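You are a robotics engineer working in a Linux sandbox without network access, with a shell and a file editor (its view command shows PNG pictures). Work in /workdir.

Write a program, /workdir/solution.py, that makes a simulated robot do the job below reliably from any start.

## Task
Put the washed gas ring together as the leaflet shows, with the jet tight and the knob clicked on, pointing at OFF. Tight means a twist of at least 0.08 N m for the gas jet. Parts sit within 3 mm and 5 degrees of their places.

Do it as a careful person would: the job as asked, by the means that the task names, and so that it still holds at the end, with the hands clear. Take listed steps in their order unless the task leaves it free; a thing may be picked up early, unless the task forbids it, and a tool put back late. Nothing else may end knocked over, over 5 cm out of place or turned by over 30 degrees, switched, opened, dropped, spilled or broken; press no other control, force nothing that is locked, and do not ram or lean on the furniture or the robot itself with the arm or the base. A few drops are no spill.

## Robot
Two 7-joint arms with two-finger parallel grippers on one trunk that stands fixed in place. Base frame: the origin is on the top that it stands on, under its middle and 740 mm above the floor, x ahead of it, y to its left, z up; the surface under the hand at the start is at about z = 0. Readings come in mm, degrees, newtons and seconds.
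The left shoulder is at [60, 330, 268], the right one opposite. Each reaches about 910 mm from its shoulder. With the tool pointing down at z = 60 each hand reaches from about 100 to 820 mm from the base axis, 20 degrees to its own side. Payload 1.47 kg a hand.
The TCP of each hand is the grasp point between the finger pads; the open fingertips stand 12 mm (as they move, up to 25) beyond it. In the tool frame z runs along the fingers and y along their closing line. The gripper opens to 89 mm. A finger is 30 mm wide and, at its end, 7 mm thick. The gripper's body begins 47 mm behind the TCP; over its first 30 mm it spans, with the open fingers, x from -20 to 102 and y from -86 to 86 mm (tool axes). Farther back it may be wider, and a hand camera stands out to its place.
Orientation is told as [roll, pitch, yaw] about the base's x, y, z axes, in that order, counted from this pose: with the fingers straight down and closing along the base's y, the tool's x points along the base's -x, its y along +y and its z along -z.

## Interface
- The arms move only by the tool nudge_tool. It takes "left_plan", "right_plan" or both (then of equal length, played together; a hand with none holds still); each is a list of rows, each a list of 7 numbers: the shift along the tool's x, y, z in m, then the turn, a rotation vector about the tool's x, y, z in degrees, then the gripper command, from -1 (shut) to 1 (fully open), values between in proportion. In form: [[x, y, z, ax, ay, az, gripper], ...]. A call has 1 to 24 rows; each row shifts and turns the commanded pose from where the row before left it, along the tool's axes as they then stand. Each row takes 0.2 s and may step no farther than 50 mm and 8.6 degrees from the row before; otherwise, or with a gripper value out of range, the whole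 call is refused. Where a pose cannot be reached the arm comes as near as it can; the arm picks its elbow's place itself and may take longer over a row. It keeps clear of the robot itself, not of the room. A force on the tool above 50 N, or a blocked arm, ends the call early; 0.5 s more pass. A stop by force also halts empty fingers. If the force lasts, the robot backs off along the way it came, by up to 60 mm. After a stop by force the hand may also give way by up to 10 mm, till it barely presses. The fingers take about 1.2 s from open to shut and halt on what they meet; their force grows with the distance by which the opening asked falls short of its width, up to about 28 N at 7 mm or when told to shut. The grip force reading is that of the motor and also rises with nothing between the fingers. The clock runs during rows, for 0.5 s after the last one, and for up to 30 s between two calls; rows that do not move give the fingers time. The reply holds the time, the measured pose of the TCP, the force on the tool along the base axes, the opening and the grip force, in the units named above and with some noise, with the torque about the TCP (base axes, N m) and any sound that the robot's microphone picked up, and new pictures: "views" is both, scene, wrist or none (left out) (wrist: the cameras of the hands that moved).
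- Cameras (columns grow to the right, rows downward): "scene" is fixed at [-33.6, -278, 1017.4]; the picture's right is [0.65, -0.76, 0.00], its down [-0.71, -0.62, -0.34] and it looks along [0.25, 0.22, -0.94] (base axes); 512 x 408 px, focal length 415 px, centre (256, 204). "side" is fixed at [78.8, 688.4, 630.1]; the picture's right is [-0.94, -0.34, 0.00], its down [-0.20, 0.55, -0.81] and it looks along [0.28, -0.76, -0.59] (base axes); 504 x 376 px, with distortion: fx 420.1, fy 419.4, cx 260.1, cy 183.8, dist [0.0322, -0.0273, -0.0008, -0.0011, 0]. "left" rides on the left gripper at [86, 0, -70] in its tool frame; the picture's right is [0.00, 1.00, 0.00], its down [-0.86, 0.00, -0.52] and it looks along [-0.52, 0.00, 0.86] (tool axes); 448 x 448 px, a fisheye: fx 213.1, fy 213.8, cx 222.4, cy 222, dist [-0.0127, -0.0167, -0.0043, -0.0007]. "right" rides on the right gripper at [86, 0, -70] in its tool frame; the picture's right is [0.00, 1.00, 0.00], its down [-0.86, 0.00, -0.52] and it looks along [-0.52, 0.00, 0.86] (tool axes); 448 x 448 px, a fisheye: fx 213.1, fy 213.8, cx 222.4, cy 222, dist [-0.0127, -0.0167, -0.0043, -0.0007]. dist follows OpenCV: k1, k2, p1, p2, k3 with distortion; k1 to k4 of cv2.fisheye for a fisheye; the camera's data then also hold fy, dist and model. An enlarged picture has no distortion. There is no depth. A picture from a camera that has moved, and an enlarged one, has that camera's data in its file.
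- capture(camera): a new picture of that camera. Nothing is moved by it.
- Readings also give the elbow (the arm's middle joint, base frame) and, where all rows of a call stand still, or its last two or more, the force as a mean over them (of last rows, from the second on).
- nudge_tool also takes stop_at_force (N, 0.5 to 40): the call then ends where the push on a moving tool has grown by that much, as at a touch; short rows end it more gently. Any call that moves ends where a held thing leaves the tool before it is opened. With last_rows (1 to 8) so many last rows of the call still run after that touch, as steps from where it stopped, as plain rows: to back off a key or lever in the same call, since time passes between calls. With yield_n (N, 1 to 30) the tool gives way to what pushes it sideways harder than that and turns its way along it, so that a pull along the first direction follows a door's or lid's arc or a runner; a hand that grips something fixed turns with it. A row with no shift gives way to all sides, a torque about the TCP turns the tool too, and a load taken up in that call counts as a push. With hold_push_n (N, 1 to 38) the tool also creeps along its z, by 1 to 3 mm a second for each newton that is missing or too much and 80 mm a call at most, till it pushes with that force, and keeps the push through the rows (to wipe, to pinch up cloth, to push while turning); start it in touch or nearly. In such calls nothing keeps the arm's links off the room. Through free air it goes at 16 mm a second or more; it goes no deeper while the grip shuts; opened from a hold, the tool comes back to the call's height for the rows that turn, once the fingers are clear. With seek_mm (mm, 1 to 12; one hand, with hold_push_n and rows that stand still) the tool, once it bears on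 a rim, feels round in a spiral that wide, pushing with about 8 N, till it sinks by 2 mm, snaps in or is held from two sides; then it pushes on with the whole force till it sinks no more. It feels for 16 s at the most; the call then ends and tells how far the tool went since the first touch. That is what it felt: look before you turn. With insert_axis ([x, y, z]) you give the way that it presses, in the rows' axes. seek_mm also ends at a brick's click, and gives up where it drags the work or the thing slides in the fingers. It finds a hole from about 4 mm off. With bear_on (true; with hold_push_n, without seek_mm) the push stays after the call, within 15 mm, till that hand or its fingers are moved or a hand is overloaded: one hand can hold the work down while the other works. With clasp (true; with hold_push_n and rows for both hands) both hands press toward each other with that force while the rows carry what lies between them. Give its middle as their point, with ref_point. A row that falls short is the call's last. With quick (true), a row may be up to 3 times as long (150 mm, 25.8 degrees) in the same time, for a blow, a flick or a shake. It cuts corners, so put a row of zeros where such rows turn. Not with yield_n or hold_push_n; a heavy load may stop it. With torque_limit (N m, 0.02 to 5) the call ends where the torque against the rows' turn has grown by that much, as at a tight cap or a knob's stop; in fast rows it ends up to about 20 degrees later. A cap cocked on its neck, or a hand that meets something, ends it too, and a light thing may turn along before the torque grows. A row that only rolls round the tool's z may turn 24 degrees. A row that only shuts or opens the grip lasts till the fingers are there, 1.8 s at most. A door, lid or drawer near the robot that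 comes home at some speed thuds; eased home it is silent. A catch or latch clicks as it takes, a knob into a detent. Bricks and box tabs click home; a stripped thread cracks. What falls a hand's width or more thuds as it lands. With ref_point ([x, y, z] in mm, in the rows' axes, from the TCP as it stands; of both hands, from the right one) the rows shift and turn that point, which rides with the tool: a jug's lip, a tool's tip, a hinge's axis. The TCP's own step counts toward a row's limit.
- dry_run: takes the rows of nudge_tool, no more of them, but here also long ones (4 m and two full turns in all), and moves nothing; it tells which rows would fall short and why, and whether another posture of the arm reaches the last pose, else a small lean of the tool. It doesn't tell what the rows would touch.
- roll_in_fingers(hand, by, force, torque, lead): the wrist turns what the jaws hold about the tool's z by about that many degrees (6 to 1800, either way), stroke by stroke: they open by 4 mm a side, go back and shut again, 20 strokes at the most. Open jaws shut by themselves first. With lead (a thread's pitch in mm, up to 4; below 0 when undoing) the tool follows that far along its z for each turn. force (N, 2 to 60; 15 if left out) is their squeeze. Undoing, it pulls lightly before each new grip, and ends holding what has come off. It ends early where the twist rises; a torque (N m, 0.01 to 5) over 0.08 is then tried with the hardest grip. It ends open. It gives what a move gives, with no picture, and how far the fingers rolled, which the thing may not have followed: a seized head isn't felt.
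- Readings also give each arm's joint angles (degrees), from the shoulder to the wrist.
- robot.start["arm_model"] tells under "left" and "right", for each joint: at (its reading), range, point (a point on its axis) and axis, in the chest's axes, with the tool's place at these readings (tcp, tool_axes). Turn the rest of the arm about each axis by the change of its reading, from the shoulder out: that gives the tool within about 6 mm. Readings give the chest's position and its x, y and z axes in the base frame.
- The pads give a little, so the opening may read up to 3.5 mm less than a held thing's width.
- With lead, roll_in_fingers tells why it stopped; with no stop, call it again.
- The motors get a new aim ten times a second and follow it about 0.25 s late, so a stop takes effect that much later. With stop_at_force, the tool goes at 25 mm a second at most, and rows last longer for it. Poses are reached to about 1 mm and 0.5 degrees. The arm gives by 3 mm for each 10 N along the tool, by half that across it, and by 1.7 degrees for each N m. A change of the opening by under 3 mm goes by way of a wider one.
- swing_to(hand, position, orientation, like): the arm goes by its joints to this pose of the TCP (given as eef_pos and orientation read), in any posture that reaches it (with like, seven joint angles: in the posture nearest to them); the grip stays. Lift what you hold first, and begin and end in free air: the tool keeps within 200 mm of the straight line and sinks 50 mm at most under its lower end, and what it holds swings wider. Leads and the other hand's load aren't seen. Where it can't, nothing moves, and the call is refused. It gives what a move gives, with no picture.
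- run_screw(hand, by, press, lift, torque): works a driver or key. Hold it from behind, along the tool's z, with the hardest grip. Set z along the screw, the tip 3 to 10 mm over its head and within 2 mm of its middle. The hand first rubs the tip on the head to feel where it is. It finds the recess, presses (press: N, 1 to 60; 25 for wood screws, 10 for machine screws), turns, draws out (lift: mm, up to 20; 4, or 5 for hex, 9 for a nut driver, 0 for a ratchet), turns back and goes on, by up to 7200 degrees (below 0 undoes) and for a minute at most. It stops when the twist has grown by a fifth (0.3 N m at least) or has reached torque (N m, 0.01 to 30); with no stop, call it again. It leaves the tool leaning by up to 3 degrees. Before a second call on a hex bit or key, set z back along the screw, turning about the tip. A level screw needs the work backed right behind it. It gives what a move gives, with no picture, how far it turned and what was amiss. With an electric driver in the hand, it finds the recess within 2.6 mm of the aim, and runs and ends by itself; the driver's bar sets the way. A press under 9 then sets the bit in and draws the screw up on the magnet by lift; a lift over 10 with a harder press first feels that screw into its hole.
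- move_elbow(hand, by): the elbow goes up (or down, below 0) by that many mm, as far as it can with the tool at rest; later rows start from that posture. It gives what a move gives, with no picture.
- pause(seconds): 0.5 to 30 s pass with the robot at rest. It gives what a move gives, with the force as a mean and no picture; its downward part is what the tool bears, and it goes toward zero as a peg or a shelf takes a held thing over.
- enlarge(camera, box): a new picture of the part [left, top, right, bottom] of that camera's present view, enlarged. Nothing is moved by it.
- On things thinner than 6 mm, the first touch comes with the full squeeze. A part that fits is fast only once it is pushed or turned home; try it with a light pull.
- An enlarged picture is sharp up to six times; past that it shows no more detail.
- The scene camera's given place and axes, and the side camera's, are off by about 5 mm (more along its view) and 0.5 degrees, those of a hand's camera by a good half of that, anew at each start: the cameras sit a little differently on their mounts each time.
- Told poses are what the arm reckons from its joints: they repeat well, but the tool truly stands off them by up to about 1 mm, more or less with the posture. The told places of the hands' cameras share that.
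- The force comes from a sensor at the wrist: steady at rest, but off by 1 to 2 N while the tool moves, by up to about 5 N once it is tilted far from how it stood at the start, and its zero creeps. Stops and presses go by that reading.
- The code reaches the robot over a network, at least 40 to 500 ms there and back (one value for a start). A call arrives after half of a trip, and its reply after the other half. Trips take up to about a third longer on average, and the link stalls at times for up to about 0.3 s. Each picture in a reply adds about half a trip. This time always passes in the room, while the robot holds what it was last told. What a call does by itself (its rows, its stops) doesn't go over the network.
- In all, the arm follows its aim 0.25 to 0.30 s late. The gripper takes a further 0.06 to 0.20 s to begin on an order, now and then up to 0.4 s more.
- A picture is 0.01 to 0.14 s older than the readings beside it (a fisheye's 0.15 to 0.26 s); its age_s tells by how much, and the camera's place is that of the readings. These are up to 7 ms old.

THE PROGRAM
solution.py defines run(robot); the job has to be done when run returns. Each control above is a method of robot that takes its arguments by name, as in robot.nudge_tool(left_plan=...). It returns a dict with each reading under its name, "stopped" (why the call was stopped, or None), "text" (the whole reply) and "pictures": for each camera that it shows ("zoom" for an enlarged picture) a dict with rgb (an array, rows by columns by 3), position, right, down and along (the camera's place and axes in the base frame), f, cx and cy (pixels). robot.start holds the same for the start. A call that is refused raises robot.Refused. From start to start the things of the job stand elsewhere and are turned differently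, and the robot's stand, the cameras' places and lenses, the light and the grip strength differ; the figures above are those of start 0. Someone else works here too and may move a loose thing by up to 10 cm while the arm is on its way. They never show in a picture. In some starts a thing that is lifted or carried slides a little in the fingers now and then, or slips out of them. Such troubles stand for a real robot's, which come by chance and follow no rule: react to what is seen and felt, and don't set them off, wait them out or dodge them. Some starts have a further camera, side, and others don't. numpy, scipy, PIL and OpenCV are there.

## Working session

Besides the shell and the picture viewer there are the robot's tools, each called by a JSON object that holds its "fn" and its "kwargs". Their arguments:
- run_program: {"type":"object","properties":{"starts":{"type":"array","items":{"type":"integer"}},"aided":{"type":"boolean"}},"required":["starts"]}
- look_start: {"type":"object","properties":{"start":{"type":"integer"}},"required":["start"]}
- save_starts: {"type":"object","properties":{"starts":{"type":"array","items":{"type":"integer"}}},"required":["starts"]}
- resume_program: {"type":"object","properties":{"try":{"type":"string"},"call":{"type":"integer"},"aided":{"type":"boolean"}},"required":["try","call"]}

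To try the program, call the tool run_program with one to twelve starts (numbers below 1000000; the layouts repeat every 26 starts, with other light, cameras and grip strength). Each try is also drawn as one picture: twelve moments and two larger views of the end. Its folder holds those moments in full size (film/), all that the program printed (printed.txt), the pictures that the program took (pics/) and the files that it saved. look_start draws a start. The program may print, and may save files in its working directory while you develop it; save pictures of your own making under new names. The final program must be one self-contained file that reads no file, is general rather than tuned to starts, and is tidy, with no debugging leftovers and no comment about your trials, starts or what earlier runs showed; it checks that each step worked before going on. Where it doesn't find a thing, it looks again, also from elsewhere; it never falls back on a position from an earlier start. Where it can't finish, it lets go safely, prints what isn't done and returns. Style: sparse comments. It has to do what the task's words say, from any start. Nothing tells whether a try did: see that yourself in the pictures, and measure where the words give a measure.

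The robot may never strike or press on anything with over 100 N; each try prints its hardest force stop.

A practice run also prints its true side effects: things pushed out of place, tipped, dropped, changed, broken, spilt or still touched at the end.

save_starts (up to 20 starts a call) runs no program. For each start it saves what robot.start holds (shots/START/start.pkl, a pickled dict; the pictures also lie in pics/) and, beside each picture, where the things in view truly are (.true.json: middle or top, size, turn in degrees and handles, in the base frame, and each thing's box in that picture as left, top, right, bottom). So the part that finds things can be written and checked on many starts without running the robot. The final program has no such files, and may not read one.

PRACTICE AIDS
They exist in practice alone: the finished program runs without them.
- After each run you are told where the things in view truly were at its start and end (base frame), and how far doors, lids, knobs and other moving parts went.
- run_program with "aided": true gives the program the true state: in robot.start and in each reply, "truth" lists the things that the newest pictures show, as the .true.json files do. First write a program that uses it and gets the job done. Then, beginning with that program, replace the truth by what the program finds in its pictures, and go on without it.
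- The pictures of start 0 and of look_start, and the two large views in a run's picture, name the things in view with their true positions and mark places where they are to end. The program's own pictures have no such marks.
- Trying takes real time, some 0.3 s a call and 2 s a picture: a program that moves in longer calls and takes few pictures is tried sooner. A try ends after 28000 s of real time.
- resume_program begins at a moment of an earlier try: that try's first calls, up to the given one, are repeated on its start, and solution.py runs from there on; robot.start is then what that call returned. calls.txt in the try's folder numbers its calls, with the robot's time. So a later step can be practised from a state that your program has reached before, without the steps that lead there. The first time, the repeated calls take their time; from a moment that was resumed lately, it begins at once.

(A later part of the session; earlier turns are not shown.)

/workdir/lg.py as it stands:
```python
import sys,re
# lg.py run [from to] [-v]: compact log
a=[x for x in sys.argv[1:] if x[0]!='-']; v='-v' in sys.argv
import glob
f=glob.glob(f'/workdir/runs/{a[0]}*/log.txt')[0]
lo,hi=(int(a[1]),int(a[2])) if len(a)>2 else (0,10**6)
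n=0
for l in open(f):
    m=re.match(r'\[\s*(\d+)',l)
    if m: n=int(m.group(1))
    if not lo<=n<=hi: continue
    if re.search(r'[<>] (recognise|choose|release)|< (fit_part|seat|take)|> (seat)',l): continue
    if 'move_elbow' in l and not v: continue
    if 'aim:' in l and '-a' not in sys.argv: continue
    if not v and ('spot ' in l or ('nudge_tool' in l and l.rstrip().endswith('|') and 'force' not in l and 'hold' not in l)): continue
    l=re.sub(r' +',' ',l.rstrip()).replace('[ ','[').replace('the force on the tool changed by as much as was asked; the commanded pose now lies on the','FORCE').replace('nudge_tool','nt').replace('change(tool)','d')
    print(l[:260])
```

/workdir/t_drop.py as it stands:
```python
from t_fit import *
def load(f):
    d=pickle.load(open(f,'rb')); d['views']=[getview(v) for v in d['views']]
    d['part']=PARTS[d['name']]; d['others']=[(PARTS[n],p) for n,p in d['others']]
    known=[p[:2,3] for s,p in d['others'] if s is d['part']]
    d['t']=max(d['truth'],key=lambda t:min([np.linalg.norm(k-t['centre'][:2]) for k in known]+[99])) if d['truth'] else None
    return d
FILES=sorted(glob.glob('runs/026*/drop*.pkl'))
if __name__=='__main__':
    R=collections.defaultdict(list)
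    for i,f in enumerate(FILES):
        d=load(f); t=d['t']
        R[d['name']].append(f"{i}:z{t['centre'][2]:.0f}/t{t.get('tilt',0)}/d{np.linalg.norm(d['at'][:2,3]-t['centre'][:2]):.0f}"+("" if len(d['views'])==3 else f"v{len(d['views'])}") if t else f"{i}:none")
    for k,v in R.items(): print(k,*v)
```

```bash
cd /workdir && f() { grep -vE "TROUBLE in (seat|bring_out|make_out|trace)|< trace|> bring_out" /tmp/o_$1.txt | cut -c1-125; }; echo 1045; f 1045 | grep -v "> fit_part" | head -30; echo 1047; f 1047 | grep -v "> fit_part" | head -60; echo 1054; f 1054 | grep -v "> fit_part" | head -70
```

```text
1045
[ 46  110.2]    TOOK spill dish w 6 z 7 tool tilt 16 part tilt 0
[ 51  115.8] ! TROUBLE in insert DROPPED ON PURPOSE
[ 53  118.0] > trace spill dish[444.91  98.01 113.9    0.43  -0.04 -32.2 ]
[ 74  156.7] < make_out spill dish[429.59 183.49  -0.91  -0.6    0.1    1.97] = True
[ 86  187.4]    TOOK spill dish w 6 z 7 tool tilt 16 part tilt 0
[109  211.2]    TOOK gas jet w 17.6 z 3 tool tilt 0 part tilt 0
[114  217.9] ! TROUBLE in insert DROPPED ON PURPOSE
[116  220.3] > trace gas jet[412.71 -23.92 115.54  -0.08  -0.15 -30.21]
[135  251.0] < make_out gas jet[371.19  -6.84  61.49  -0.05   0.02  -0.57] = True
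[148  280.6]    TOOK gas jet w 17.6 z 11 tool tilt 15 part tilt 3
[148  280.6] > set_down gas jet[369.3   -5.66  72.99   0.5    2.5   -0.56]
[167  301.6]    TOOK gas jet w 17.6 z 3 tool tilt 0 part tilt 0
[178  424.0] ! TROUBLE in tighten the gas jet does not tighten
[180  426.4] > trace gas jet[411.66 -25.98  72.05   0.68   0.58  38.67]
[218  508.0] < make_out gas jet[ 541.87 -152.59    9.06    0.61   91.26   -0.63] = True
[236  564.9] > trace gas jet[ 541.87 -152.59    9.06    0.61   91.26   -0.63]
1047
[ 42  110.2]    TOOK spill dish w 6 z 7 tool tilt 16 part tilt 1
[ 65  139.9]    TOOK gas jet w 17.6 z 3 tool tilt 0 part tilt 1
[ 90  277.4]    TOOK mixing tube w 28 z 8 tool tilt 0 part tilt 0
[114  310.8]    TOOK burner head w 40 z 14.5 tool tilt 0 part tilt 0
[138  345.4]    TOOK flame ring w 16 z 7 tool tilt 0 part tilt 0
[143  353.2] ! TROUBLE in insert DROPPED ON PURPOSE
[145  356.2] > trace flame ring[401.66 -23.9  135.72   0.3   -0.02 -36.43]
[163  385.3] < make_out flame ring[366.68  70.51  29.19 -27.57  27.81  87.67] = True
[175  420.4]    TOOK flame ring w 16 z 7 tool tilt 35 part tilt 35
[198  450.7]    TOOK ring cover w 22.6 z 4.5 tool tilt 0 part tilt 0
[222  485.4]    TOOK inner crown w 50 z 8 tool tilt 15 part tilt 0
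[222  485.4] > set_down inner crown[ 168.31 -349.74    9.63    0.19    0.22   -0.  ]
[241  512.1]    TOOK inner crown w 50 z 10.5 tool tilt 0 part tilt 0
[288  550.9]    TOOK flame cap w 54 z 10.4 tool tilt 15 part tilt 0
[288  550.9] > set_down flame cap[ 104.63 -128.8     9.14    0.06    0.27    0.  ]
[311  579.3]    TOOK flame cap w 54 z 6.5 tool tilt 0 part tilt 0
[338  623.3]    TOOK pot support w 10 z 50 tool tilt 1 part tilt 1
[363  665.5]    TOOK pot support w 10 z 50 tool tilt 1 part tilt 1
[388  715.1]    TOOK pot support w 10 z 50 tool tilt 1 part tilt 1
[413  755.5]    TOOK pot support w 10 z 50 tool tilt 1 part tilt 2
[418  762.7] ! TROUBLE in insert DROPPED ON PURPOSE
[420  765.8] > trace pot support[ 360.27 -231.36   96.06   -0.58    1.06   59.94]
[526 1237.0] < make_out pot support[ 623.   -144.88    3.41   -6.3   -47.77  -94.3 ] = True
[544 1321.7] > trace pot support[ 623.   -144.88    3.41   -6.3   -47.77  -94.3 ]
[578 1445.0] < make_out pot support[ 631.7  -127.91    7.34   -9.46  -60.78  -99.88] = True
[585 1490.5] > trace pot support[ 631.7  -127.91    7.34   -9.46  -60.78  -99.88]
[607 1561.3] < make_out pot support[604.07 -73.56  38.23 -78.64 -98.57  37.76] = True
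[615 1607.8] > trace pot support[604.07 -73.56  38.23 -78.64 -98.57  37.76]
[660 1790.2] < make_out pot support[ 586.02  125.73   53.1   100.46 -103.77  -33.35] = True
[667 1836.9] > trace pot support[ 586.02  125.73   53.1   100.46 -103.77  -33.35]
1054
[ 48  114.4]    TOOK spill dish w 6 z 7 tool tilt 16 part tilt 1
[ 71  141.3]    TOOK gas jet w 17.6 z 3 tool tilt 0 part tilt 0
[ 76  147.7] ! TROUBLE in insert DROPPED ON PURPOSE
[ 78  150.2] > trace gas jet[230.82  60.93 109.83  -0.11   0.43 -32.17]
[ 97  183.6] < make_out gas jet[145.7   83.35  -0.7    0.06  -0.13 -59.71] = True
[109  212.3]    TOOK gas jet w 17.6 z 3 tool tilt 0 part tilt 1
[134  344.8]    TOOK mixing tube w 28 z 8 tool tilt 0 part tilt 0
[139  350.9] ! TROUBLE in insert DROPPED ON PURPOSE
[141  353.7] > trace mixing tube[251.61 -31.23 114.92   0.24   0.12  -7.24]
[160  387.7] < make_out mixing tube[176.89 -55.74  -0.79   0.11  -0.04 -59.55] = True
[172  420.2]    TOOK mixing tube w 28 z 8 tool tilt 0 part tilt 0
[196  450.7]    TOOK burner head w 40 z 14.5 tool tilt 0 part tilt 0
[220  480.0]    TOOK flame ring w 16 z 7 tool tilt 0 part tilt 0
[225  486.8] ! TROUBLE in insert DROPPED ON PURPOSE
[227  489.2] > trace flame ring[352.93  -5.02 135.16   0.11  -0.07 -40.26]
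[245  515.9] < make_out flame ring[315.53 175.67  -1.07  -0.26  -0.28 120.72] = True
[257  549.4]    TOOK flame ring w 16 z 7 tool tilt 0 part tilt 0
[280  576.4]    TOOK ring cover w 22.6 z 4.5 tool tilt 0 part tilt 0
[303  604.3]    TOOK inner crown w 50 z 10.5 tool tilt 0 part tilt 0
[308  611.2] ! TROUBLE in insert DROPPED ON PURPOSE
[310  614.3] > trace inner crown[305.02  -6.93 145.61  -0.13   0.17 -23.98]
[328  650.0] < make_out inner crown[167.7   -4.89  15.21   1.3  178.38  -0.32] = True
[341  686.4]    TOOK inner crown w 50 z 8 tool tilt 34 part tilt 180
[341  686.4] > set_down inner crown[168.71  -5.73  24.83   1.33 179.85  -0.62]
[349  700.8] > trace inner crown[224.16 163.41  23.06  37.63 -83.56 -31.35]
[368  737.7] < make_out inner crown[ 224.64  166.21   23.94  125.2     5.26 -124.64] = True
[381  778.0]    TOOK inner crown w 50 z 8 tool tilt 25 part tilt 91
[381  778.0] > set_down inner crown[ 224.36  166.14   33.25  125.5     5.32 -124.3 ]
[388  789.0] > trace inner crown[ 218.89  163.49   10.32   38.81    2.02 -175.65]
[408  828.1] < make_out inner crown[219.17 163.54  -1.67   0.22   0.39 179.87] = True
[420  859.5]    TOOK inner crown w 50 z 10.5 tool tilt 0 part tilt 0
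[562  957.2] > trace flame cap[-80.33  47.87  -0.    -0.     0.    -0.  ]
[577  974.2] ! TROUBLE in hand_views the right arm did not arrive (out of reach)
[578  975.5] > trace flame cap[-80.33  47.87  -0.    -0.     0.    -0.  ]
[658 1100.3] < make_out flame cap[  47.29 -225.96   -1.27   -0.11   -0.34    0.02] = True
[662 1115.1] > trace flame cap[  47.29 -225.96   -1.27   -0.11   -0.34    0.02]
[707 1174.7] ! TROUBLE in hand_views the left arm did not arrive (out of reach)
[708 1176.0] > trace flame cap[  47.29 -225.96   -1.27   -0.11   -0.34    0.02]
[753 1241.1] ! TROUBLE in hand_views the left arm did not arrive (out of reach)
[754 1242.3] > trace flame cap[  47.29 -225.96   -1.27   -0.11   -0.34    0.02]
[799 1305.6] ! TROUBLE in hand_views the left arm did not arrive (out of reach)
[800 1306.7] > trace flame cap[  47.29 -225.96   -1.27   -0.11   -0.34    0.02]
[845 1367.8] ! TROUBLE in hand_views the left arm did not arrive (out of reach)
[846 1369.1] > trace flame cap[  47.29 -225.96   -1.27   -0.11   -0.34    0.02]
[892 1432.7] ! TROUBLE in hand_views the left arm did not arrive (out of reach)
[893 1433.8] > trace flame cap[  47.29 -225.96   -1.27   -0.11   -0.34    0.02]
[938 1494.9] ! TROUBLE in hand_views the left arm did not arrive (out of reach)
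[939 1496.0] > trace flame cap[  47.29 -225.96   -1.27   -0.11   -0.34    0.02]
[984 1556.0] ! TROUBLE in hand_views the left arm did not arrive (out of reach)
[985 1557.1] > trace flame cap[  47.29 -225.96   -1.27   -0.11   -0.34    0.02]
[1030 1617.5] ! TROUBLE in hand_views the left arm did not arrive (out of reach)
```

```bash
cd /workdir && grep -n "spot flame cap" runs/027_start1054/log.txt | head; python3 lg.py 027_start1054 431 470 | cut -c1-210 | head -70
```

```text
77:[ 29   61.9]    spot flame cap [(0.42, [-80.0, 47.0, 0.0, -0.0]), (0.4, [-91.0, 36.0, -0.0, -0.0]), (0.39, [-80.0, 23.0, 0.0, 0.0])]
78:[ 29   61.9]    spot flame cap [(0.4, [393.0, -207.0, -0.0, -0.0]), (0.32, [522.0, -139.0, 0.0, -0.0]), (0.33, [381.0, -194.0, 0.0, -0.0])]
79:[ 29   61.9]    spot flame cap [(0.37, [391.0, -199.0, -0.0, 0.0]), (0.35, [519.0, -139.0, 0.0, -0.0]), (0.31, [535.0, 14.0, -0.0, 0.0])]
1108:[508  937.0]    spot flame cap [(0.43, [-80.0, 48.0, -0.0, -0.0]), (0.38, [-91.0, 37.0, -0.0, -0.0]), (0.37, [-86.0, 24.0, 0.0, -0.0])]
1109:[508  937.0]    spot flame cap [(0.34, [519.0, -139.0, 0.0, -0.0]), (0.3, [458.0, -91.0, 0.0, -0.0])]
1110:[508  937.0]    spot flame cap [(0.33, [514.0, -140.0, -0.0, -0.0]), (0.34, [527.0, 38.0, -0.0, 0.0]), (0.33, [606.0, 20.0, -0.0, 0.0])]
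[431 871.2] FIT is_seated inner crown score 0.85 n 268 d [-0.3 0.21 0.02 0.04 -0.17 0.04] in body [0.34 0.13 91.98 -0.22 0.02 134.81]
[431 871.2] < is_seated inner crown[361.93 -24.99 92. 0. 0. 134.87] = .
[431 871.2] > fit_part flame cap
[431 871.2] > search .
[431 871.2] < search = None
[432 872.5] > take flame cap[-80.1 47.08 0. -0. 0. -0. ] . .
[432 872.5] > bring_out flame cap[-80.1 47.08 0. -0. 0. -0. ]
[433 873.6] > take flame cap[-80.1 47.08 0. -0. 0. -0. ] . .
[434 873.6] dry_run right right hand would fall short: row 5, 6, 7, 8 (row 5: the arm would meet the robot's body; short by 108.0 mm and 8.0 degrees; another posture of the arm reaches the last pose)
[435 873.6] dry_run right right hand would fall short: row 5, 6, 7, 8 (row 5: the arm would meet the robot's body; short by 106.0 mm and 6.0 degrees; another posture of the arm reaches the last pose)
[436 873.6] dry_run right right hand would fall short: row 5, 6, 7, 8 (row 5: the arm would meet the robot's body; short by 118.0 mm and 6.0 degrees; another posture of the arm reaches the last pose)
[437 873.6] dry_run right right hand would fall short: row 5, 6, 7, 8 (row 5: the arm would meet the robot's body; short by 106.0 mm and 4.0 degrees; another posture of the arm reaches the last pose)
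[438 873.6] dry_run right right hand would fall short: row 5, 6, 7, 8 (row 5: the arm would meet the robot's body; short by 106.0 mm and 8.0 degrees; another posture of the arm reaches the last pose)
[439 873.6] dry_run right right hand would fall short: row 5, 6, 7, 8 (row 5: the arm would meet the robot's body; short by 128.0 mm and 4.0 degrees; another posture of the arm reaches the last pose)
[440 873.6] dry_run right right hand would fall short: row 5, 6, 7, 8 (row 5: the arm would meet the robot's body; short by 117.0 mm and 5.0 degrees; another posture of the arm reaches the last pose)
[441 873.6] dry_run right right hand would fall short: row 5, 6, 7, 8 (row 5: the arm would meet the robot's body; short by 121.0 mm and 5.0 degrees; another posture of the arm reaches the last pose)
[442 873.6] dry_run right right hand would fall short: row 5, 6, 7, 8 (row 5: the arm would meet the robot's body; short by 117.0 mm and 7.0 degrees; another posture of the arm reaches the last pose)
[443 873.6] dry_run right right hand would fall short: row 5, 6, 7, 8 (row 5: the arm would meet the robot's body; short by 117.0 mm and 7.0 degrees; another posture of the arm reaches the last pose)
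[444 873.6] dry_run right right hand would fall short: row 5, 6, 7, 8 (row 5: the arm would meet the robot's body; short by 90.0 mm and 8.0 degrees; another posture of the arm reaches the last pose)
[445 873.6] dry_run right right hand would fall short: row 5 (row 5: the arm would meet the robot's body; short by 87.0 mm and 8.0 degrees; another posture of the arm reaches the last pose)
[446 873.6] dry_run right right hand would fall short: row 5, 6, 7, 8 (row 5: the arm would meet the robot's body; short by 73.0 mm and 9.0 degrees; another posture of the arm reaches the last pose)
[447 873.6] dry_run right right hand would fall short: row 5 (row 5: the arm would meet the robot's body; short by 65.0 mm and 8.0 degrees; another posture of the arm reaches the last pose)
[448 873.6] dry_run right right hand would fall short: row 5 (row 5: the arm would meet the robot's body; short by 43.0 mm and 7.0 degrees; another posture of the arm reaches the last pose)
[449 873.6] dry_run right right hand would fall short: row 5, 8 (row 5: the arm would meet the robot's body; short by 55.0 mm and 9.0 degrees; another posture of the arm reaches the last pose)
[450 873.6] dry_run right right hand would fall short: row 6, 7, 8, 9 (row 6: the arm would meet the robot's body; short by 116.0 mm and 36.0 degrees; another posture of the arm reaches the last pose)
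[451 873.6] dry_run right right hand would fall short: row 5, 6, 7, 8 (row 5: the arm would meet the robot's body; short by 145.0 mm and 14.0 degrees; another posture of the arm reaches the last pose)
[452 873.6] dry_run right right hand would fall short: row 5, 6, 7, 8 (row 5: the arm would meet the robot's body; short by 107.0 mm and 12.0 degrees; no clear posture reaches the last pose from here; it does w
[453 873.6] dry_run right right hand would fall short: row 6, 7, 8, 9 (row 6: the arm would meet the robot's body; short by 116.0 mm and 36.0 degrees; another posture of the arm reaches the last pose)
[454 873.6] dry_run right right hand would fall short: row 5, 6, 7, 8 (row 5: the arm would meet the robot's body; short by 144.0 mm and 10.0 degrees; another posture of the arm reaches the last pose)
[455 873.6] dry_run right right hand would fall short: row 5, 6, 7, 8 (row 5: the arm would meet the robot's body; short by 125.0 mm and 15.0 degrees; no clear posture reaches the last pose from here; it does w
[456 873.6] dry_run right right hand would fall short: row 5, 6, 7, 8 (row 5: the arm would meet the robot's body; short by 126.0 mm and 7.0 degrees; another posture of the arm reaches the last pose)
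[457 873.6] dry_run right right hand would fall short: row 5, 6, 7, 8 (row 5: the arm would meet the robot's body; short by 125.0 mm and 7.0 degrees; another posture of the arm reaches the last pose)
[458 873.6] dry_run right right hand would fall short: row 5, 6, 7, 8 (row 5: the arm would meet the robot's body; short by 117.0 mm and 9.0 degrees; another posture of the arm reaches the last pose)
[462 891.8] > calibrate
```

```bash
cd /workdir && ls runs/027_start1054/ | grep -v "^f[0-9]" | head -30 | tr '\n' ' '; ls runs/027_start1054/pics | head -20 | tr '\n' ' '; sed -n 60,82p runs/027_start1054/log.txt | cut -c1-170; cat mont.py
```

```text
calls.txt film film.png log.txt pics printed.txt solution.py state00_36.pkl state01_59.pkl state02_122.pkl state03_184.pkl state04_208.pkl state05_268.pkl state06_291.pkl state07_431.pkl survey088.pkl survey097.pkl survey1027.pkl survey151.pkl survey160.pkl survey236.pkl survey245.pkl survey319.pkl survey328.pkl survey358.pkl survey368.pkl survey398.pkl survey408.pkl survey562.pkl survey578.pkl 000_left.json 000_left.png 000_right.json 000_right.png 000_scene.json 000_scene.png 000_side.json 000_side.png 008_scene.json 008_scene.png 014_zoom.json 014_zoom.png 017_zoom.json 017_zoom.png 019_zoom.json 019_zoom.png 022_zoom.json 022_zoom.png 024_zoom.json 024_zoom.png [ 29   61.9] > recognise burner head .
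[ 29   61.9]    spot burner head [(0.56, [382.0, -206.0, -0.0, 0.0])]
[ 29   61.9]    spot burner head [(0.58, [382.0, -206.0, -0.0, 0.0])]
[ 29   61.9] < recognise burner head[ 381.93 -206.01   -0.     -0.      0.      0.  ] = True
[ 29   61.9] > recognise flame ring .
[ 29   61.9]    spot flame ring [(0.71, [217.0, 162.0, -0.0, 0.0])]
[ 29   61.9]    spot flame ring [(0.73, [217.0, 162.0, -0.0, 0.0])]
[ 29   61.9]    spot flame ring [(0.7, [217.0, 162.0, -0.0, 0.0])]
[ 29   61.9] < recognise flame ring[217.09 162.07  -0.    -0.     0.     0.01] = True
[ 29   61.9] > recognise ring cover .
[ 29   61.9]    spot ring cover [(0.33, [381.0, -206.0, -0.0, 0.0])]
[ 29   61.9]    spot ring cover [(0.32, [382.0, -208.0, 0.0, -0.0])]
[ 29   61.9] < recognise ring cover = False
[ 29   61.9] > recognise inner crown .
[ 29   61.9]    spot inner crown [(0.77, [100.0, -21.0, -0.0, 0.0])]
[ 29   61.9] < recognise inner crown[ 99.92 -20.94  -0.    -0.    -0.     0.  ] = True
[ 29   61.9] > recognise flame cap .
[ 29   61.9]    spot flame cap [(0.42, [-80.0, 47.0, 0.0, -0.0]), (0.4, [-91.0, 36.0, -0.0, -0.0]), (0.39, [-80.0, 23.0, 0.0, 0.0])]
[ 29   61.9]    spot flame cap [(0.4, [393.0, -207.0, -0.0, -0.0]), (0.32, [522.0, -139.0, 0.0, -0.0]), (0.33, [381.0, -194.0, 0.0, -0.0])]
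[ 29   61.9]    spot flame cap [(0.37, [391.0, -199.0, -0.0, 0.0]), (0.35, [519.0, -139.0, 0.0, -0.0]), (0.31, [535.0, 14.0, -0.0, 0.0])]
[ 29   61.9] < recognise flame cap[-80.1   47.08   0.    -0.     0.    -0.  ] = True
[ 29   61.9] > recognise gas knob .
[ 29   61.9]    spot gas knob [(0.65, [135.0, 47.0, 0.0, 153.0])]
import sys,os
from PIL import Image, ImageDraw
def mont(fs,out,cols=3,rot=0,sz=448):
    rows=(len(fs)+cols-1)//cols
    im=Image.new('RGB',(sz*cols,sz*rows))
    for i,f in enumerate(fs):
        a=Image.open(f).convert('RGB').rotate(rot); k=sz/max(a.size); a=a.resize((int(a.size[0]*k),int(a.size[1]*k)),Image.LANCZOS)
        ImageDraw.Draw(a).text((3,3),'/'.join(f.split('/')[-3:])[-45:],fill=(0,255,0))
        im.paste(a,((i%cols)*sz,(i//cols)*sz))
    im.save(out)
if __name__=='__main__':
    mont(sys.argv[5:],sys.argv[1],int(sys.argv[2]),int(sys.argv[3]),int(sys.argv[4]))
```

```bash
cd /workdir && ls runs/027_start1054/pics/*zoom.png | sed -n 1,12p | tr '\n' ' '; python3 mont.py m.png 3 0 420 runs/027_start1054/pics/0{08,2[6-9],3[0-9]}_scene.png $(ls runs/027_start1054/pics/*zoom.png | sed -n 6,9p) 2>/dev/null || python3 mont.py m.png 3 0 420 $(ls runs/027_start1054/pics/*scene.png | sed -n 3p) $(ls runs/027_start1054/pics/*zoom.png | sed -n 6,9p)
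```

```text
runs/027_start1054/pics/014_zoom.png runs/027_start1054/pics/017_zoom.png runs/027_start1054/pics/019_zoom.png runs/027_start1054/pics/022_zoom.png runs/027_start1054/pics/024_zoom.png runs/027_start1054/pics/032_zoom.png runs/027_start1054/pics/033_zoom.png runs/027_start1054/pics/034_zoom.png runs/027_start1054/pics/035_zoom.png runs/027_start1054/pics/036_zoom.png runs/027_start1054/pics/037_zoom.png runs/027_start1054/pics/043_zoom.png 
```

View /workdir/m.png

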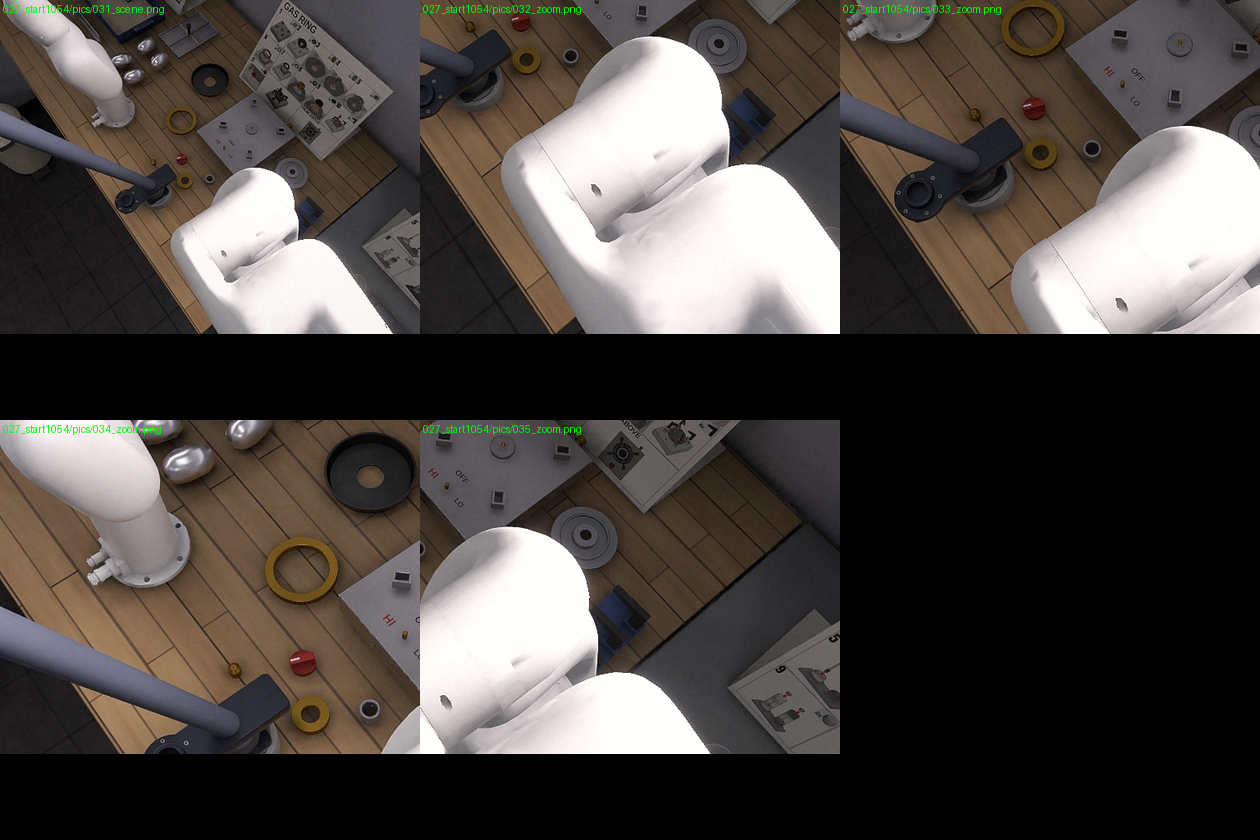

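```bash
cd /workdir && for x in "1054 572 578" "1054 700 708" "1044 1186 1192" "1044 1229 1234" "1040 523 530" "1040 629 636" "1042 276 284"; do set -- $x; echo "== $x"; python3 lg.py 027_start$1 $2 $3 | grep -v "guess\|FIT" | cut -c1-250 | head -14; done
```

```text
== 1054 572 578
[572 962.7] dry_run right right hand would fall short: row 10, 11, 12 (row 10: the arm would meet the other arm; short by 63.0 mm and 1.0 degrees; no clear posture reaches the last pose from here)
[576 970.1] nt r 14 [174.4 150.2 262.4] [0.3 -0.1 -150.3] F [-0.4 -0.6 -0.4] T [0.11 -0.1 -0.02] w 88.8 E 551 | right hand out of reach, approached as far as the arm can: row 13 (row 13: the arm would meet the other arm; short by 12.0 mm and 0.0 degr
[577 973.4] nt r 2 [174.3 150.3 262.6] [0.2 -0.1 -150.3] F [-0.7 -0.6 -0.2] T [0.11 -0.14 -0.02] w 88.8 E 552 | right hand out of reach, approached as far as the arm can: row 1 (row 1: the arm would meet the other arm; short by 12.0 mm and 0.0 degree
[577 974.2] ! TROUBLE in hand_views the right arm did not arrive (out of reach)
[577 974.2] ! TROUBLE in trace the right arm did not arrive (out of reach)
[577 974.2] > back_off flame cap[-80.33 47.87 -0. -0. 0. -0. ] False
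[578 975.5] < back_off flame cap[-80.33 47.87 -0. -0. 0. -0. ] = None
[578 975.5] > search .
[578 975.5] < search = None
[578 975.5] > trace flame cap[-80.33 47.87 -0. -0. 0. -0. ]
[578 975.5] > hand_views [-80.33 47.87] 3 150 0
[578 975.5] < hand_views = .
[578 975.5] SURVEY flame cap [-80.33 47.87] 200 0 0s best [] truth []
[578 975.5] > make_out flame cap[-80.33 47.87 -0. -0. 0. -0. ] [-80.33 47.87 7.39]
== 1054 700 708
[704 1164.8] < hand_views = .
[704 1164.8] SURVEY flame cap [47.24 -225.95] 200 2 83s best [[47.0, -226.0, 7.0], [43.0, -226.0, 7.0]] truth [([47.0, -226.0, 8.0], 0)]
[704 1164.8] > make_out flame cap[47.29 -225.96 -1.27 -0.11 -0.34 0.02] [47.24 -225.95 7.39]
[704 1164.8] > hand_views [47.24 -225.95 7.39] 3 57.29207199678235 7.392857142857142
[706 1171.0] nt l 24 [204. -315.2 303.7] [0.2 0.1 150.3] F [-0.1 -0.4 -0.2] T [0.05 -0.03 -0.01] w 88.8 E 401 | left hand out of reach, approached as far as the arm can: row 3 (row 3: the arm is stretched; short by 18.0 mm and 0.0 degrees)
[707 1174.7] ! TROUBLE in hand_views the left arm did not arrive (out of reach)
[707 1174.7] ! TROUBLE in make_out the left arm did not arrive (out of reach)
[707 1174.7] ! TROUBLE in trace the left arm did not arrive (out of reach)
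[707 1174.7] > back_off flame cap[47.29 -225.96 -1.27 -0.11 -0.34 0.02] True
[708 1176.0] < back_off flame cap[47.29 -225.96 -1.27 -0.11 -0.34 0.02] = None
[708 1176.0] > search .
[708 1176.0] < search = None
[708 1176.0] > trace flame cap[47.29 -225.96 -1.27 -0.11 -0.34 0.02]
[708 1176.0] > hand_views [47.24 -225.95] 3 150 0
== 1044 1186 1192
[1188 2748.1] nt r 14 {'stop_at_force': 5} [258.5 191.8 27.2] [-0.1 70.1 -108.2] F [-0.5 0. 2. ] T [-0.09 -0.06 -0.04] w 35.9 E 494 |
[1190 2755.3] < set_down gas knob[262.48 204.48 10.31 9.7 61.71 149.75] = None
[1190 2755.3] < bring_out gas knob[262.48 204.48 10.31 9.7 61.71 149.75] = None
[1190 2755.3] > search .
[1190 2755.3] < search = None
[1190 2755.3] > trace gas knob[262.48 204.48 10.31 9.7 61.71 149.75]
[1190 2755.3] > hand_views [265.29 212.89] 3 150 0
[1191 2755.3] dry_run right right hand would fall short: row 2 (row 2: joint 5, 7 at its end (1 is at the shoulder); short by 109.0 mm and 0.0 degrees; another posture of the arm reaches the last pose)
[1192 2755.3] dry_run right right hand would fall short: row 2 (row 2: joint 5, 7 at its end (1 is at the shoulder); short by 109.0 mm and 0.0 degrees; another posture of the arm reaches the last pose)
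== 1044 1229 1234
[1229 2755.3] dry_run right right hand would fall short: row 2, 3 (row 2: joint 5, 7 at its end (1 is at the shoulder); short by 109.0 mm and 0.0 degrees; another posture of the arm reaches the last pose)
[1230 2755.3] dry_run right right hand would fall short: row 2 (row 2: joint 5, 7 at its end (1 is at the shoulder); short by 109.0 mm and 0.0 degrees; another posture of the arm reaches the last pose)
[1232 2759.3] nt r 24 [235.3 130.1 138.2] [1. 69.9 -107.5] F [-0.2 0.4 0.2] T [-0.13 -0.03 -0.01] w 42.9 E 560 | right hand out of reach, approached as far as the arm can: row 3 (row 3: joint 5, 7 at its end (1 is at the shoulder); short by 6.0 mm an
[1233 2761.5] nt r 17 [184.6 -31.8 25.7] [-4.4 59.2 -115.8] F [4.2 7. 13.1] T [0.04 -0.53 0.08] w 43.3 E 558 | right hand out of reach, approached as far as the arm can: row 6 (row 6: the arm would meet the robot's body; short by 44.0 mm and 3.0 degr
[1233 2764.1] ! TROUBLE in hand_views the right arm did not arrive (out of reach)
[1233 2764.1] ! TROUBLE in trace the right arm did not arrive (out of reach)
[1233 2764.1] > back_off gas knob[262.48 204.48 10.31 9.7 61.71 149.75] False
== 1040 523 530
[526 1814.0] dry_run right right hand would fall short: row 7, 8, 9 (row 7: the arm would meet the other arm; short by 33.0 mm and 62.0 degrees; no clear posture reaches the last pose from here)
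[528 1815.7] nt r 24 [321.9 287.7 280. ] [0. -0.1 120. ] F [-0.7 -0.3 -0.1] T [0.04 -0.11 -0.02] w 88.5 E 394 | right hand out of reach, approached as far as the arm can: row 2 (row 2: the arm is stretched; short by 20.0 mm and 0.0 degrees)
[529 1821.5] ! TROUBLE in hand_views the right arm did not arrive (out of reach)
[529 1821.5] ! TROUBLE in make_out the right arm did not arrive (out of reach)
[529 1821.5] ! TROUBLE in trace the right arm did not arrive (out of reach)
[529 1821.5] > back_off burner head[425.12 -100.32 131.59 0.04 0.05 25.53] False
[530 1822.9] < back_off burner head[425.12 -100.32 131.59 0.04 0.05 25.53] = None
[530 1822.9] > search .
[530 1822.9] < search = None
[530 1822.9] > trace burner head[425.12 -100.32 131.59 0.04 0.05 25.53]
[530 1822.9] > hand_views [425.14 -100.32] 3 150 0
== 1040 629 636
[629 2095.3] TOOK burner head w 40 z 3 tool tilt 46 part tilt 176
[629 2095.3] > set_down burner head[477.45 -255.02 29.88 178.77 1.09 -6.76]
[631 2095.3] dry_run right right hand would fall short: row 17, 18 (row 17: the arm would meet the robot's body; short by 42.0 mm and 12.0 degrees; another posture of the arm reaches the last pose)
[633 2102.7] nt r 8 [383.9 128.1 159.1] [4.3 -50.4 -9.8] F [-1.3 -0.6 -0.5] T [0.05 0.03 0.08] w 39.2 E 391 | right hand out of reach, approached as far as the arm can: row 4 (row 4: the arm would meet the robot's body; short by 19.0 mm and 8.0 degre
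[633 2104.2] ! TROUBLE in set_down the right arm did not arrive (out of reach)
[633 2104.2] ! TROUBLE in bring_out the right arm did not arrive (out of reach)
[633 2104.2] > back_off burner head[408.53 125.56 154.32 21.07 76.18 13.35] True
[634 2105.6] < back_off burner head[407.53 124.26 184.52 21.07 76.18 13.35] = None
[634 2105.6] > set_down burner head[407.53 124.26 184.52 21.07 76.18 13.35]
[635 2105.6] dry_run right right hand would fall short: row 5, 6, 7, 8, 9 (row 5: joint 5 at its end (1 is at the shoulder); short by 1.0 mm and 14.0 degrees; another posture of the arm reaches the last pose)
[636 2105.6] dry_run right right hand would fall short: row 4, 5, 6, 7, 8 (row 4: joint 5 at its end (1 is at the shoulder); short by 4.0 mm and 53.0 degrees; another posture of the arm reaches the last pose)
== 1042 276 284
[276 581.1] TOOK gas jet w 17.6 z 11 tool tilt 13 part tilt 87
[276 581.1] > set_down gas jet[258.55 -59.24 17.69 -121.05 4.94 128.41]
[280 588.0] nt r 16 [357.1 76.7 83.2] [-0.7 51.3 -156. ] F [1. -0.2 -0.4] T [0.02 0.13 0.06] w 17.6 E 444 | right hand out of reach, approached as far as the arm can: row 7 (row 7: the arm would meet the robot's body; short by 5.0 mm and 4.0 degrees)
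[280 590.2] ! TROUBLE in set_down the right arm did not arrive (out of reach)
[280 590.2] ! TROUBLE in bring_out the right arm did not arrive (out of reach)
[280 590.2] > back_off gas jet[367.82 82.15 53.7 -5.12 21.96 21.74] False
[281 591.3] < back_off gas jet[367.73 81.39 83.16 -5.14 22.16 21.64] = None
[281 591.3] > set_down gas jet[367.73 81.39 83.16 -5.14 22.16 21.64]
[282 591.3] dry_run right right hand would fall short: row 3, 4, 5, 6 (row 3: the arm would meet the robot's body; short by 45.0 mm and 42.0 degrees; another posture of the arm reaches the last pose)
[283 591.3] dry_run right right hand would fall short: row 3, 4, 5, 6, 7 (row 3: the arm would meet the robot's body; short by 34.0 mm and 35.0 degrees; another posture of the arm reaches the last pose)
[284 591.3] dry_run right right hand would fall short: row 3, 4, 5, 6, 7 (row 3: the arm would meet the robot's body; short by 28.0 mm and 36.0 degrees; another posture of the arm reaches the last pose)
```

```bash
cd /workdir && python3 lg.py 027_start1045 160 181 | grep -v "guess" | cut -c1-330 | head -40; echo; python3 lg.py 027_start1047 70 78 | grep -v "guess" | cut -c1-330 | head -20
```

```text
[162 295.6] FIT sight gas jet score 0.92 n 128 d [0.07 -0.04 0. -0. 0. -0.01] in body [-16.93 180.31 0. 0. 0. 40.05]
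[164 296.8] nt r 9 {'stop_at_force': 8} [396. 156.3 28.1] [0. -0.1 -140.2] F [-0.3 0.1 -0.1] T [-0.01 -0.04 0.01] w 33.3 E 462 |
[167 301.6] FIT inspect_load gas jet score 0.94 n 128 d [-0.53 -0.55 0.37 -0.18 -0.06 0. ] in body [-17.49 180.2 9.93 -0.19 -0. 40.05]
[167 301.6] TOOK gas jet w 17.6 z 3 tool tilt 0 part tilt 0
[167 301.6] > insert gas jet[395.71 155.83 9.93 -0.19 -0. 39.88] gas ring body[412.67 -24.42 0. -0. -0. -0.17] . 10 4 5
[171 305.0] FIT sight gas ring body score 0.64 n 461 d [-0.33 0.39 -0. -0. 0. -0.01] in body [-0.22 -0.46 0. 0. -0. 0.01]
[172 305.0] FIT inspect_load gas jet score 0.47 n 112 d [1.48 -1.04 0.25 0.1 1.05 -0. ] in body [0.93 1.92 86.38 0.25 -0.97 14.94]
[174 307.7] nt r 3 {'stop_at_force': 8} [413.4 -25.1 113.1] [0.3 -0.2 -165.3] F [-0.8 0.2 -0.4] T [-0.04 -0.12 0.01] w 17.9 E 549 |
[175 308.9] nt r 19 {'stop_at_force': 8} [412.4 -25.1 104.1] [0.3 -0.2 -165.3] F [-0.7 0.1 0.4] T [-0.03 -0.01 0.01] w 17.9 E 547 | stopped in row 14 (right hand): FORCE row's line, as far along as the tool got
[175 312.3] < insert gas jet[411.95 -25.16 68.04 -0.1 0.11 14.78] gas ring body[412.45 -24.88 0. -0. -0. -0.16] = None
[175 312.3] > tighten
[176 312.3] roll_in_fingers r 0 {'hand': 'right', 'by': 1800, 'force': 15, 'torque': 0.15, 'lead': 1.0} [413.3 -24.1 102.4] [0.1 -0.2 64.5] F [-0.5 0.2 -0.6] T [-0.02 -0.06 0. ] w 27.3 E 548 | fingers rolled: 1030.0 strokes: 7
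[177 374.0] roll_in_fingers r 0 {'hand': 'right', 'by': 1800, 'force': 15, 'torque': 0.15, 'lead': 1.0} [412.4 -26.1 108.1] [-0.6 -0.4 -141.4] F [-0.5 -0.5 0.5] T [0.05 -0.04 0. ] w 0.0 E 549 | fingers rolled: 412.0 strokes: 4 stopped: the grip shut on nothing
[178 421.9] roll_in_fingers r 0 {'hand': 'right', 'by': 1800, 'force': 15, 'torque': 0.15, 'lead': 1.0} [412.5 -26.1 108.1] [-0.6 -0.4 -141.4] F [-0.3 -0.3 0.1] T [0.04 -0.05 0. ] w 0.0 E 549 | fingers rolled: 0.0 strokes: 0 stopped: the jaws are shut, and hol
[178 424.0] ! TROUBLE in tighten the gas jet does not tighten
[178 424.0] ! TROUBLE in seat the gas jet does not tighten
[178 424.0] > back_off gas jet[411.66 -25.98 72.05 0.68 0.58 38.67] False
[180 426.4] < back_off gas jet[411.66 -25.98 72.05 0.68 0.58 38.67] = None
[180 426.4] > search .
[180 426.4] < search = None
[180 426.4] > trace gas jet[411.66 -25.98 72.05 0.68 0.58 38.67]
[180 426.4] > hand_views [411.8 -26.04] 3 150 0

[70 144.5] FIT inspect_load gas jet score 0.94 n 121 d [0.03 -0. -0.03 0.03 0. -0.01] in body [0.28 0.09 86.31 -0.02 -0.08 -14.85]
[72 146.8] nt r 3 {'stop_at_force': 8} [411.8 -74.7 104.4] [-0.1 0.5 90.1] F [0.4 0.3 -0.1] T [-0.05 0.07 -0.02] w 18.0 E 555 |
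[73 148.3] nt r 18 {'stop_at_force': 8} [411.6 -74.4 95.5] [-0.1 0.5 90.1] F [0.7 0.5 0.7] T [-0.03 0.11 -0.01] w 18.0 E 555 | stopped in row 14 (right hand): FORCE row's line, as far along as the tool got
[73 151.8] < insert gas jet[411.77 -74.04 67.81 -0.02 -0.08 -14.76] gas ring body[411.78 -74.53 0. 0. 0. 0.09] = None
[73 151.8] > tighten
[74 151.8] roll_in_fingers r 0 {'hand': 'right', 'by': 1800, 'force': 15, 'torque': 0.15, 'lead': 1.0} [411.9 -75.2 92.9] [0.6 0.6 60. ] F [0.6 -0.1 0.2] T [0.02 0.11 0. ] w 27.9 E 554 | fingers rolled: 930.0 strokes: 6
[75 212.1] roll_in_fingers r 0 {'hand': 'right', 'by': 1800, 'force': 15, 'torque': 0.15, 'lead': 1.0} [411.7 -74.5 91.1] [0.7 -0.6 137.9] F [1. -0.1 0.1] T [0.01 0.16 -0.01] w 27.9 E 552 | fingers rolled: 489.0 strokes: 5 stopped: the twist at the wrist rose 
[75 258.7] < tighten = None
[77 261.8] > is_seated gas jet[410.89 -74.07 63.42 0.55 1.19 33.03] gas jet
[78 261.8] FIT is_seated gas jet score 0.88 n 127 d [-0.31 0.51 -0.33 -0.2 -0.22 -0.01] in body [-0.56 -0.17 64.34 0.08 0.29 33.05]
[78 261.8] < is_seated gas jet[411.78 -74.53 64. 0. 0. 33.13] = .
[78 261.8] > fit_part mixing tube
[78 261.8] > search .
[78 261.8] < search = None
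```

```bash
cd /workdir && grep -E "SURVEY|guess" runs/027_start1045/log.txt | awk -F'[][ ]+' '$2>=180 && $2<=218' | cut -c1-150 | head -24; echo; grep -E "SURVEY|guess" runs/027_start1047/log.txt | awk -F'[][ ]+' '$2>=420 && $2<=450' | cut -c1-190 | head -24
```

```text
[190  440.4] SURVEY gas jet [411.8  -26.04] 200 3 29s best [[413.0, -26.0, 70.0], [413.0, -26.0, 70.0]] truth [([412.0, -25.0, 74.0], 0)]
[199  458.3] SURVEY gas jet [413.23 -26.04  69.5 ] 30 3 25s best [[413.0, -25.0, 70.0], [414.0, -25.0, 70.0]] truth [([412.0, -25.0, 74.0], 0)]
[199  458.3]       guess score 0.48 ev 10.5 n 276 tilt 179 [412.74 -25.53  78.34   1.7  179.1   -0.96]
[199  458.3]       guess score 0.30 ev 8.6 n 302 tilt 168 [411.26 -24.48  84.36   1.02 169.56  -9.71]
[199  458.3]       guess score 0.30 ev 9.3 n 302 tilt 167 [413.18 -25.54  81.03 -82.77 145.39   2.37]
[199  458.3]       guess score 0.70 ev 11.6 n 380 tilt 0 [412.91 -25.6   63.91   0.19  -0.41 179.02]
[199  458.3]       guess score 0.69 ev 11.6 n 381 tilt 0 [ 412.89  -25.61   63.91   -0.04    0.34 -121.  ]
[199  458.3]       guess score 0.70 ev 11.6 n 379 tilt 0 [412.9  -25.61  63.92   0.31  -0.17 119.01]
[199  458.3]       guess score 0.23 ev 2.9 n 381 tilt 12 [423.92 -40.23  94.21 -14.79   0.38 119.93]
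[199  458.3]       guess score 0.20 ev 2.7 n 301 tilt 170 [421.45 -40.15 112.27  87.02 150.11 -11.08]
[199  458.3]       guess score 0.25 ev 2.9 n 379 tilt 13 [419.86 -43.23  95.97 -10.27   9.3   60.36]
[199  458.3]       guess score 0.23 ev 2.5 n 380 tilt 6 [417.13 -35.82  83.92  -5.29   2.04   0.06]
[199  458.3]       guess score 0.22 ev 0.6 n 377 tilt 24 [ 428.    -20.09   81.02   36.89    1.64 -176.01]
[199  458.3]       guess score 0.22 ev 1.8 n 371 tilt 27 [ 425.86  -11.01   91.93   22.49   22.89 -116.71]
[199  458.3]       guess score 0.00 ev 2.0 n 0 tilt 45 [399.67   5.63   6.22  41.3   31.19 -99.7 ]
[199  458.3]       guess score 0.00 ev 2.0 n 0 tilt 45 [ 433.15  -51.4     6.22   65.1     6.03 -157.16]
[199  458.3]       guess score 0.00 ev 2.0 n 0 tilt 45 [382.36 -36.21   6.22  16.62  42.89 -40.11]
[199  458.3]       guess score 0.00 ev 1.9 n 0 tilt 45 [398.61   5.86   6.22  33.13  36.34 -79.97]
[199  458.3]       guess score 0.00 ev 1.8 n 0 tilt 135 [381.08 -41.76  16.69 -24.88 133.11  10.31]
[199  458.3]       guess score 0.00 ev 2.0 n 0 tilt 60 [397.92   7.37   7.62  44.54  48.   -77.14]
[208  481.4] SURVEY gas jet [ 384.66 -206.04   10.18] 30 3 25s best [[387.0, -205.0, 10.0], [386.0, -196.0, 10.0]] truth [([412.0, -25.0, 74.0], 0)]
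[208  481.4]       guess score 0.44 ev 1.9 n 176 tilt 100 [ 378.45 -206.33    7.21   -0.24   99.56    0.36]
[208  481.4]       guess score 0.50 ev 1.6 n 130 tilt 100 [ 377.26 -199.17    6.05  -12.38   99.81    9.65]
[208  481.4]       guess score 0.34 ev 1.5 n 166 tilt 111 [ 376.79 -207.43    5.41    0.63  111.3    -1.04]

[430  781.6] SURVEY pot support [ 372.16 -210.86] 200 3 95s best [[367.0, -258.0, 13.0], [367.0, -256.0, 13.0]] truth [([367.0, -259.0, 8.0], 53), ([364.0, -27.0, 92.0], 3), ([461.0, -123.0,
[440  827.7] SURVEY pot support [ 367.46 -257.88   12.85] 30 3 152s best [[365.0, -256.0, 19.0], [372.0, -258.0, 13.0]] truth [([367.0, -259.0, 8.0], 53), ([364.0, -27.0, 92.0], 3), ([461.0,
[440  827.7]       guess score 0.28 ev 4.6 n 681 tilt 42 [ 375.08 -218.76   -5.28   31.06   37.75 -104.19]
[440  827.7]       guess score 0.21 ev 4.2 n 681 tilt 63 [ 366.04 -301.68   15.66  -52.65   40.59   64.73]
[440  827.7]       guess score 0.24 ev 5.3 n 681 tilt 37 [ 381.89 -218.14   -4.12   38.16   17.06  -94.38]
[440  827.7]       guess score 0.28 ev 4.1 n 681 tilt 45 [ 351.85 -297.23   -8.95  -16.95   45.34   76.69]
[440  827.7]       guess score 0.28 ev 5.3 n 681 tilt 43 [ 360.3  -303.21    5.94  -35.09   29.93   67.08]
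[440  827.7]       guess score 0.23 ev 3.9 n 681 tilt 60 [ 355.07 -296.04   10.55  -24.89   60.81   75.37]
[440  827.7]       guess score 0.28 ev 2.3 n 681 tilt 59 [ 382.15 -297.33   77.35  -47.67   44.26   79.44]
[440  827.7]       guess score 0.18 ev 2.3 n 681 tilt 35 [ 379.84 -211.77   55.28   25.8    28.45  -84.86]
[440  827.7]       guess score 0.14 ev 1.5 n 681 tilt 42 [ 398.86 -232.26   70.16   28.42   40.32 -104.72]
[440  827.7]       guess score 0.19 ev 1.4 n 681 tilt 41 [ 363.45 -220.75   65.07   15.36   41.97  -73.91]
[440  827.7]       guess score 0.19 ev 1.7 n 637 tilt 63 [ 372.65 -286.76   46.42    3.36   88.21  144.59]
[440  827.7]       guess score 0.13 ev 1.6 n 681 tilt 91 [ 372.96 -288.4    74.11    6.6   122.79  119.24]
[440  827.7]       guess score 0.41 ev 1.4 n 477 tilt 36 [ 391.28 -282.62   96.66   28.76   47.3   170.  ]
[440  827.7]       guess score 0.31 ev 1.0 n 606 tilt 57 [ 394.95 -229.1    89.86  -69.86  -40.37  146.07]
[440  827.7]       guess score 0.15 ev 0.5 n 616 tilt 64 [ 356.35 -237.22   95.17  -34.37   61.54  -82.4 ]
[440  827.7]       guess score 0.19 ev 1.2 n 455 tilt 40 [ 390.81 -284.67   96.63  -33.13  -45.61 -153.91]
[440  827.7]       guess score 0.21 ev 1.0 n 482 tilt 43 [ 388.94 -208.14  104.1     5.72   61.89 -157.28]
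[440  827.7]       guess score 0.17 ev 1.3 n 645 tilt 79 [ 393.78 -306.65   99.44  -11.06  102.24  119.91]
[449  871.0] SURVEY pot support [ 372.16 -210.86  130.59] 30 3 162s best [[367.0, -239.0, 19.0], [375.0, -239.0, 47.0]] truth [([367.0, -259.0, 8.0], 53), ([364.0, -27.0, 92.0], 3), ([461.0,
[449  871.0]       guess score 0.24 ev 3.3 n 681 tilt 37 [ 377.17 -203.02   -5.07   24.76   34.95 -105.3 ]
[449  871.0]       guess score 0.22 ev 3.0 n 696 tilt 139 [ 367.53 -276.79   46.8  -117.73  -81.24  -30.42]
[449  871.0]       guess score 0.20 ev 2.2 n 622 tilt 61 [ 360.06 -279.95   11.64  -24.65   62.25   78.41]
```

```bash
cd /workdir && cat t_show.py; cat t_rum.py; sed -n 1,40p t_fit.py; ls runs/027_*/survey*.pkl | wc -l
```

```text
from t_drop import *
ims=[]
for i in map(int,sys.argv[1:]):
    d=load(FILES[i])
    for v in d['views'][:2]:
        u=v.project(np.array(d['t']['centre'],float)); h=int(v.scale(np.array(d['t']['centre'],float))*max(d['t']['size'])*0.8)+8
        im=cv2.getRectSubPix((255*(v.rgb/255)**0.7).astype(np.uint8),(2*h,2*h),tuple(map(float,u)))
        im=cv2.resize(im,(260,260),interpolation=cv2.INTER_CUBIC); cv2.putText(im,f"{i} {h*2}px",(3,14),0,0.5,(0,255,0),1); ims.append(im)
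dev.sheet(ims,cols=6)
print(d['views'][0].size,d['views'][0].focal)
from t_drop import *
import time
cv2.setNumThreads(1)
def one(i):
    d=load(FILES[i]); t=d['t']; part=d['part']; c=np.array(t['centre'],float)
    for v in d['views']: v.hiding+=d['others']+[(STAND,d['body'])]
    t0=time.time()
    r=rummage(d['views'],part,d['at'][:2,3],200,30)
    e=[np.linalg.norm(carry(p,part.middle)-c) for s,p in r]
    k=int(np.argmax(np.array(e)<25)) if min(e)<25 else -1
    return f"{i:2d} {part.name:12s} z{c[2]:.0f} t{t.get('tilt',0)} d{np.linalg.norm(c[:2]-d['at'][:2,3]):.0f} rank {k} err {e[0]:.0f} score {r[0][0]:.0f} {r[k][0]:.0f} tilt {tilt(r[k][1]):.0f} {time.time()-t0:.0f}s"
if __name__=='__main__':
    from multiprocessing import Pool
    with Pool(2) as P:
        for l in P.imap(one,[int(a) for a in sys.argv[1:]] or range(len(FILES))): print(l,flush=True)
import dev,glob,pickle,numpy as np,collections,sys
G=dev.load(); globals().update({k:v for k,v in G.items() if k[:2]!='__'})
PARTS={p.name:p for p in (STAND,BODY,HOLDER,SUPPORT,KNOB,DISH,JET,TUBE,HEAD,RING,COVER,CROWN,CAP)}
def getview(d):
    v=View.__new__(View); v.rgb=d['rgb'].astype(np.float32); v.pose=d['pose']; v.focal=d['focal']; v.centre=d['centre']; v.model=None; v.dist=None; v.size=np.array(v.rgb.shape[1::-1])
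    v.hiding=[(hand_shape(d['width']) if n=='hand' else PARTS[n],p) for n,p in d['hiding']]
    return v
if __name__=='__main__':
  R=collections.defaultdict(list)
  for f in sorted(glob.glob('runs/025_start[56][8162]/f*.pkl')+glob.glob('runs/025_start73/f*.pkl')):
    d=pickle.load(open(f,'rb')); v=getview(d); who=f.split('/')[-1][5:-4]
    fr={'si':FLAT,'in':(2,2,1,2,2,2),'is':(1,1,2,2,2,3)}[who[:2]]
    row=[]
    for tol in (0,0.2,0.3):
        G['TOL']=tol; r=fit([v],PARTS[d['name']],d['start'],fr,5 if who[:2]=='si' else 4); row+=[r.score,np.linalg.norm(r.pose[:3,3]-d['end'][:3,3])]
    w=fit([v],PARTS[d['name']],shift(14,9)@d['start'],fr,4); row.append(w.score)
    R[who].append(row)
  for k,v in sorted(R.items()):
    v=np.array(v); print(f"{k:22s} n{len(v):3d}"," | ".join(f"min {v[:,i].min():.2f} med {np.median(v[:,i]):.2f} d {v[:,i+1].max():.1f}" for i in (0,2,4)),f"wrong max {v[:,6].max():.2f}")
259
```

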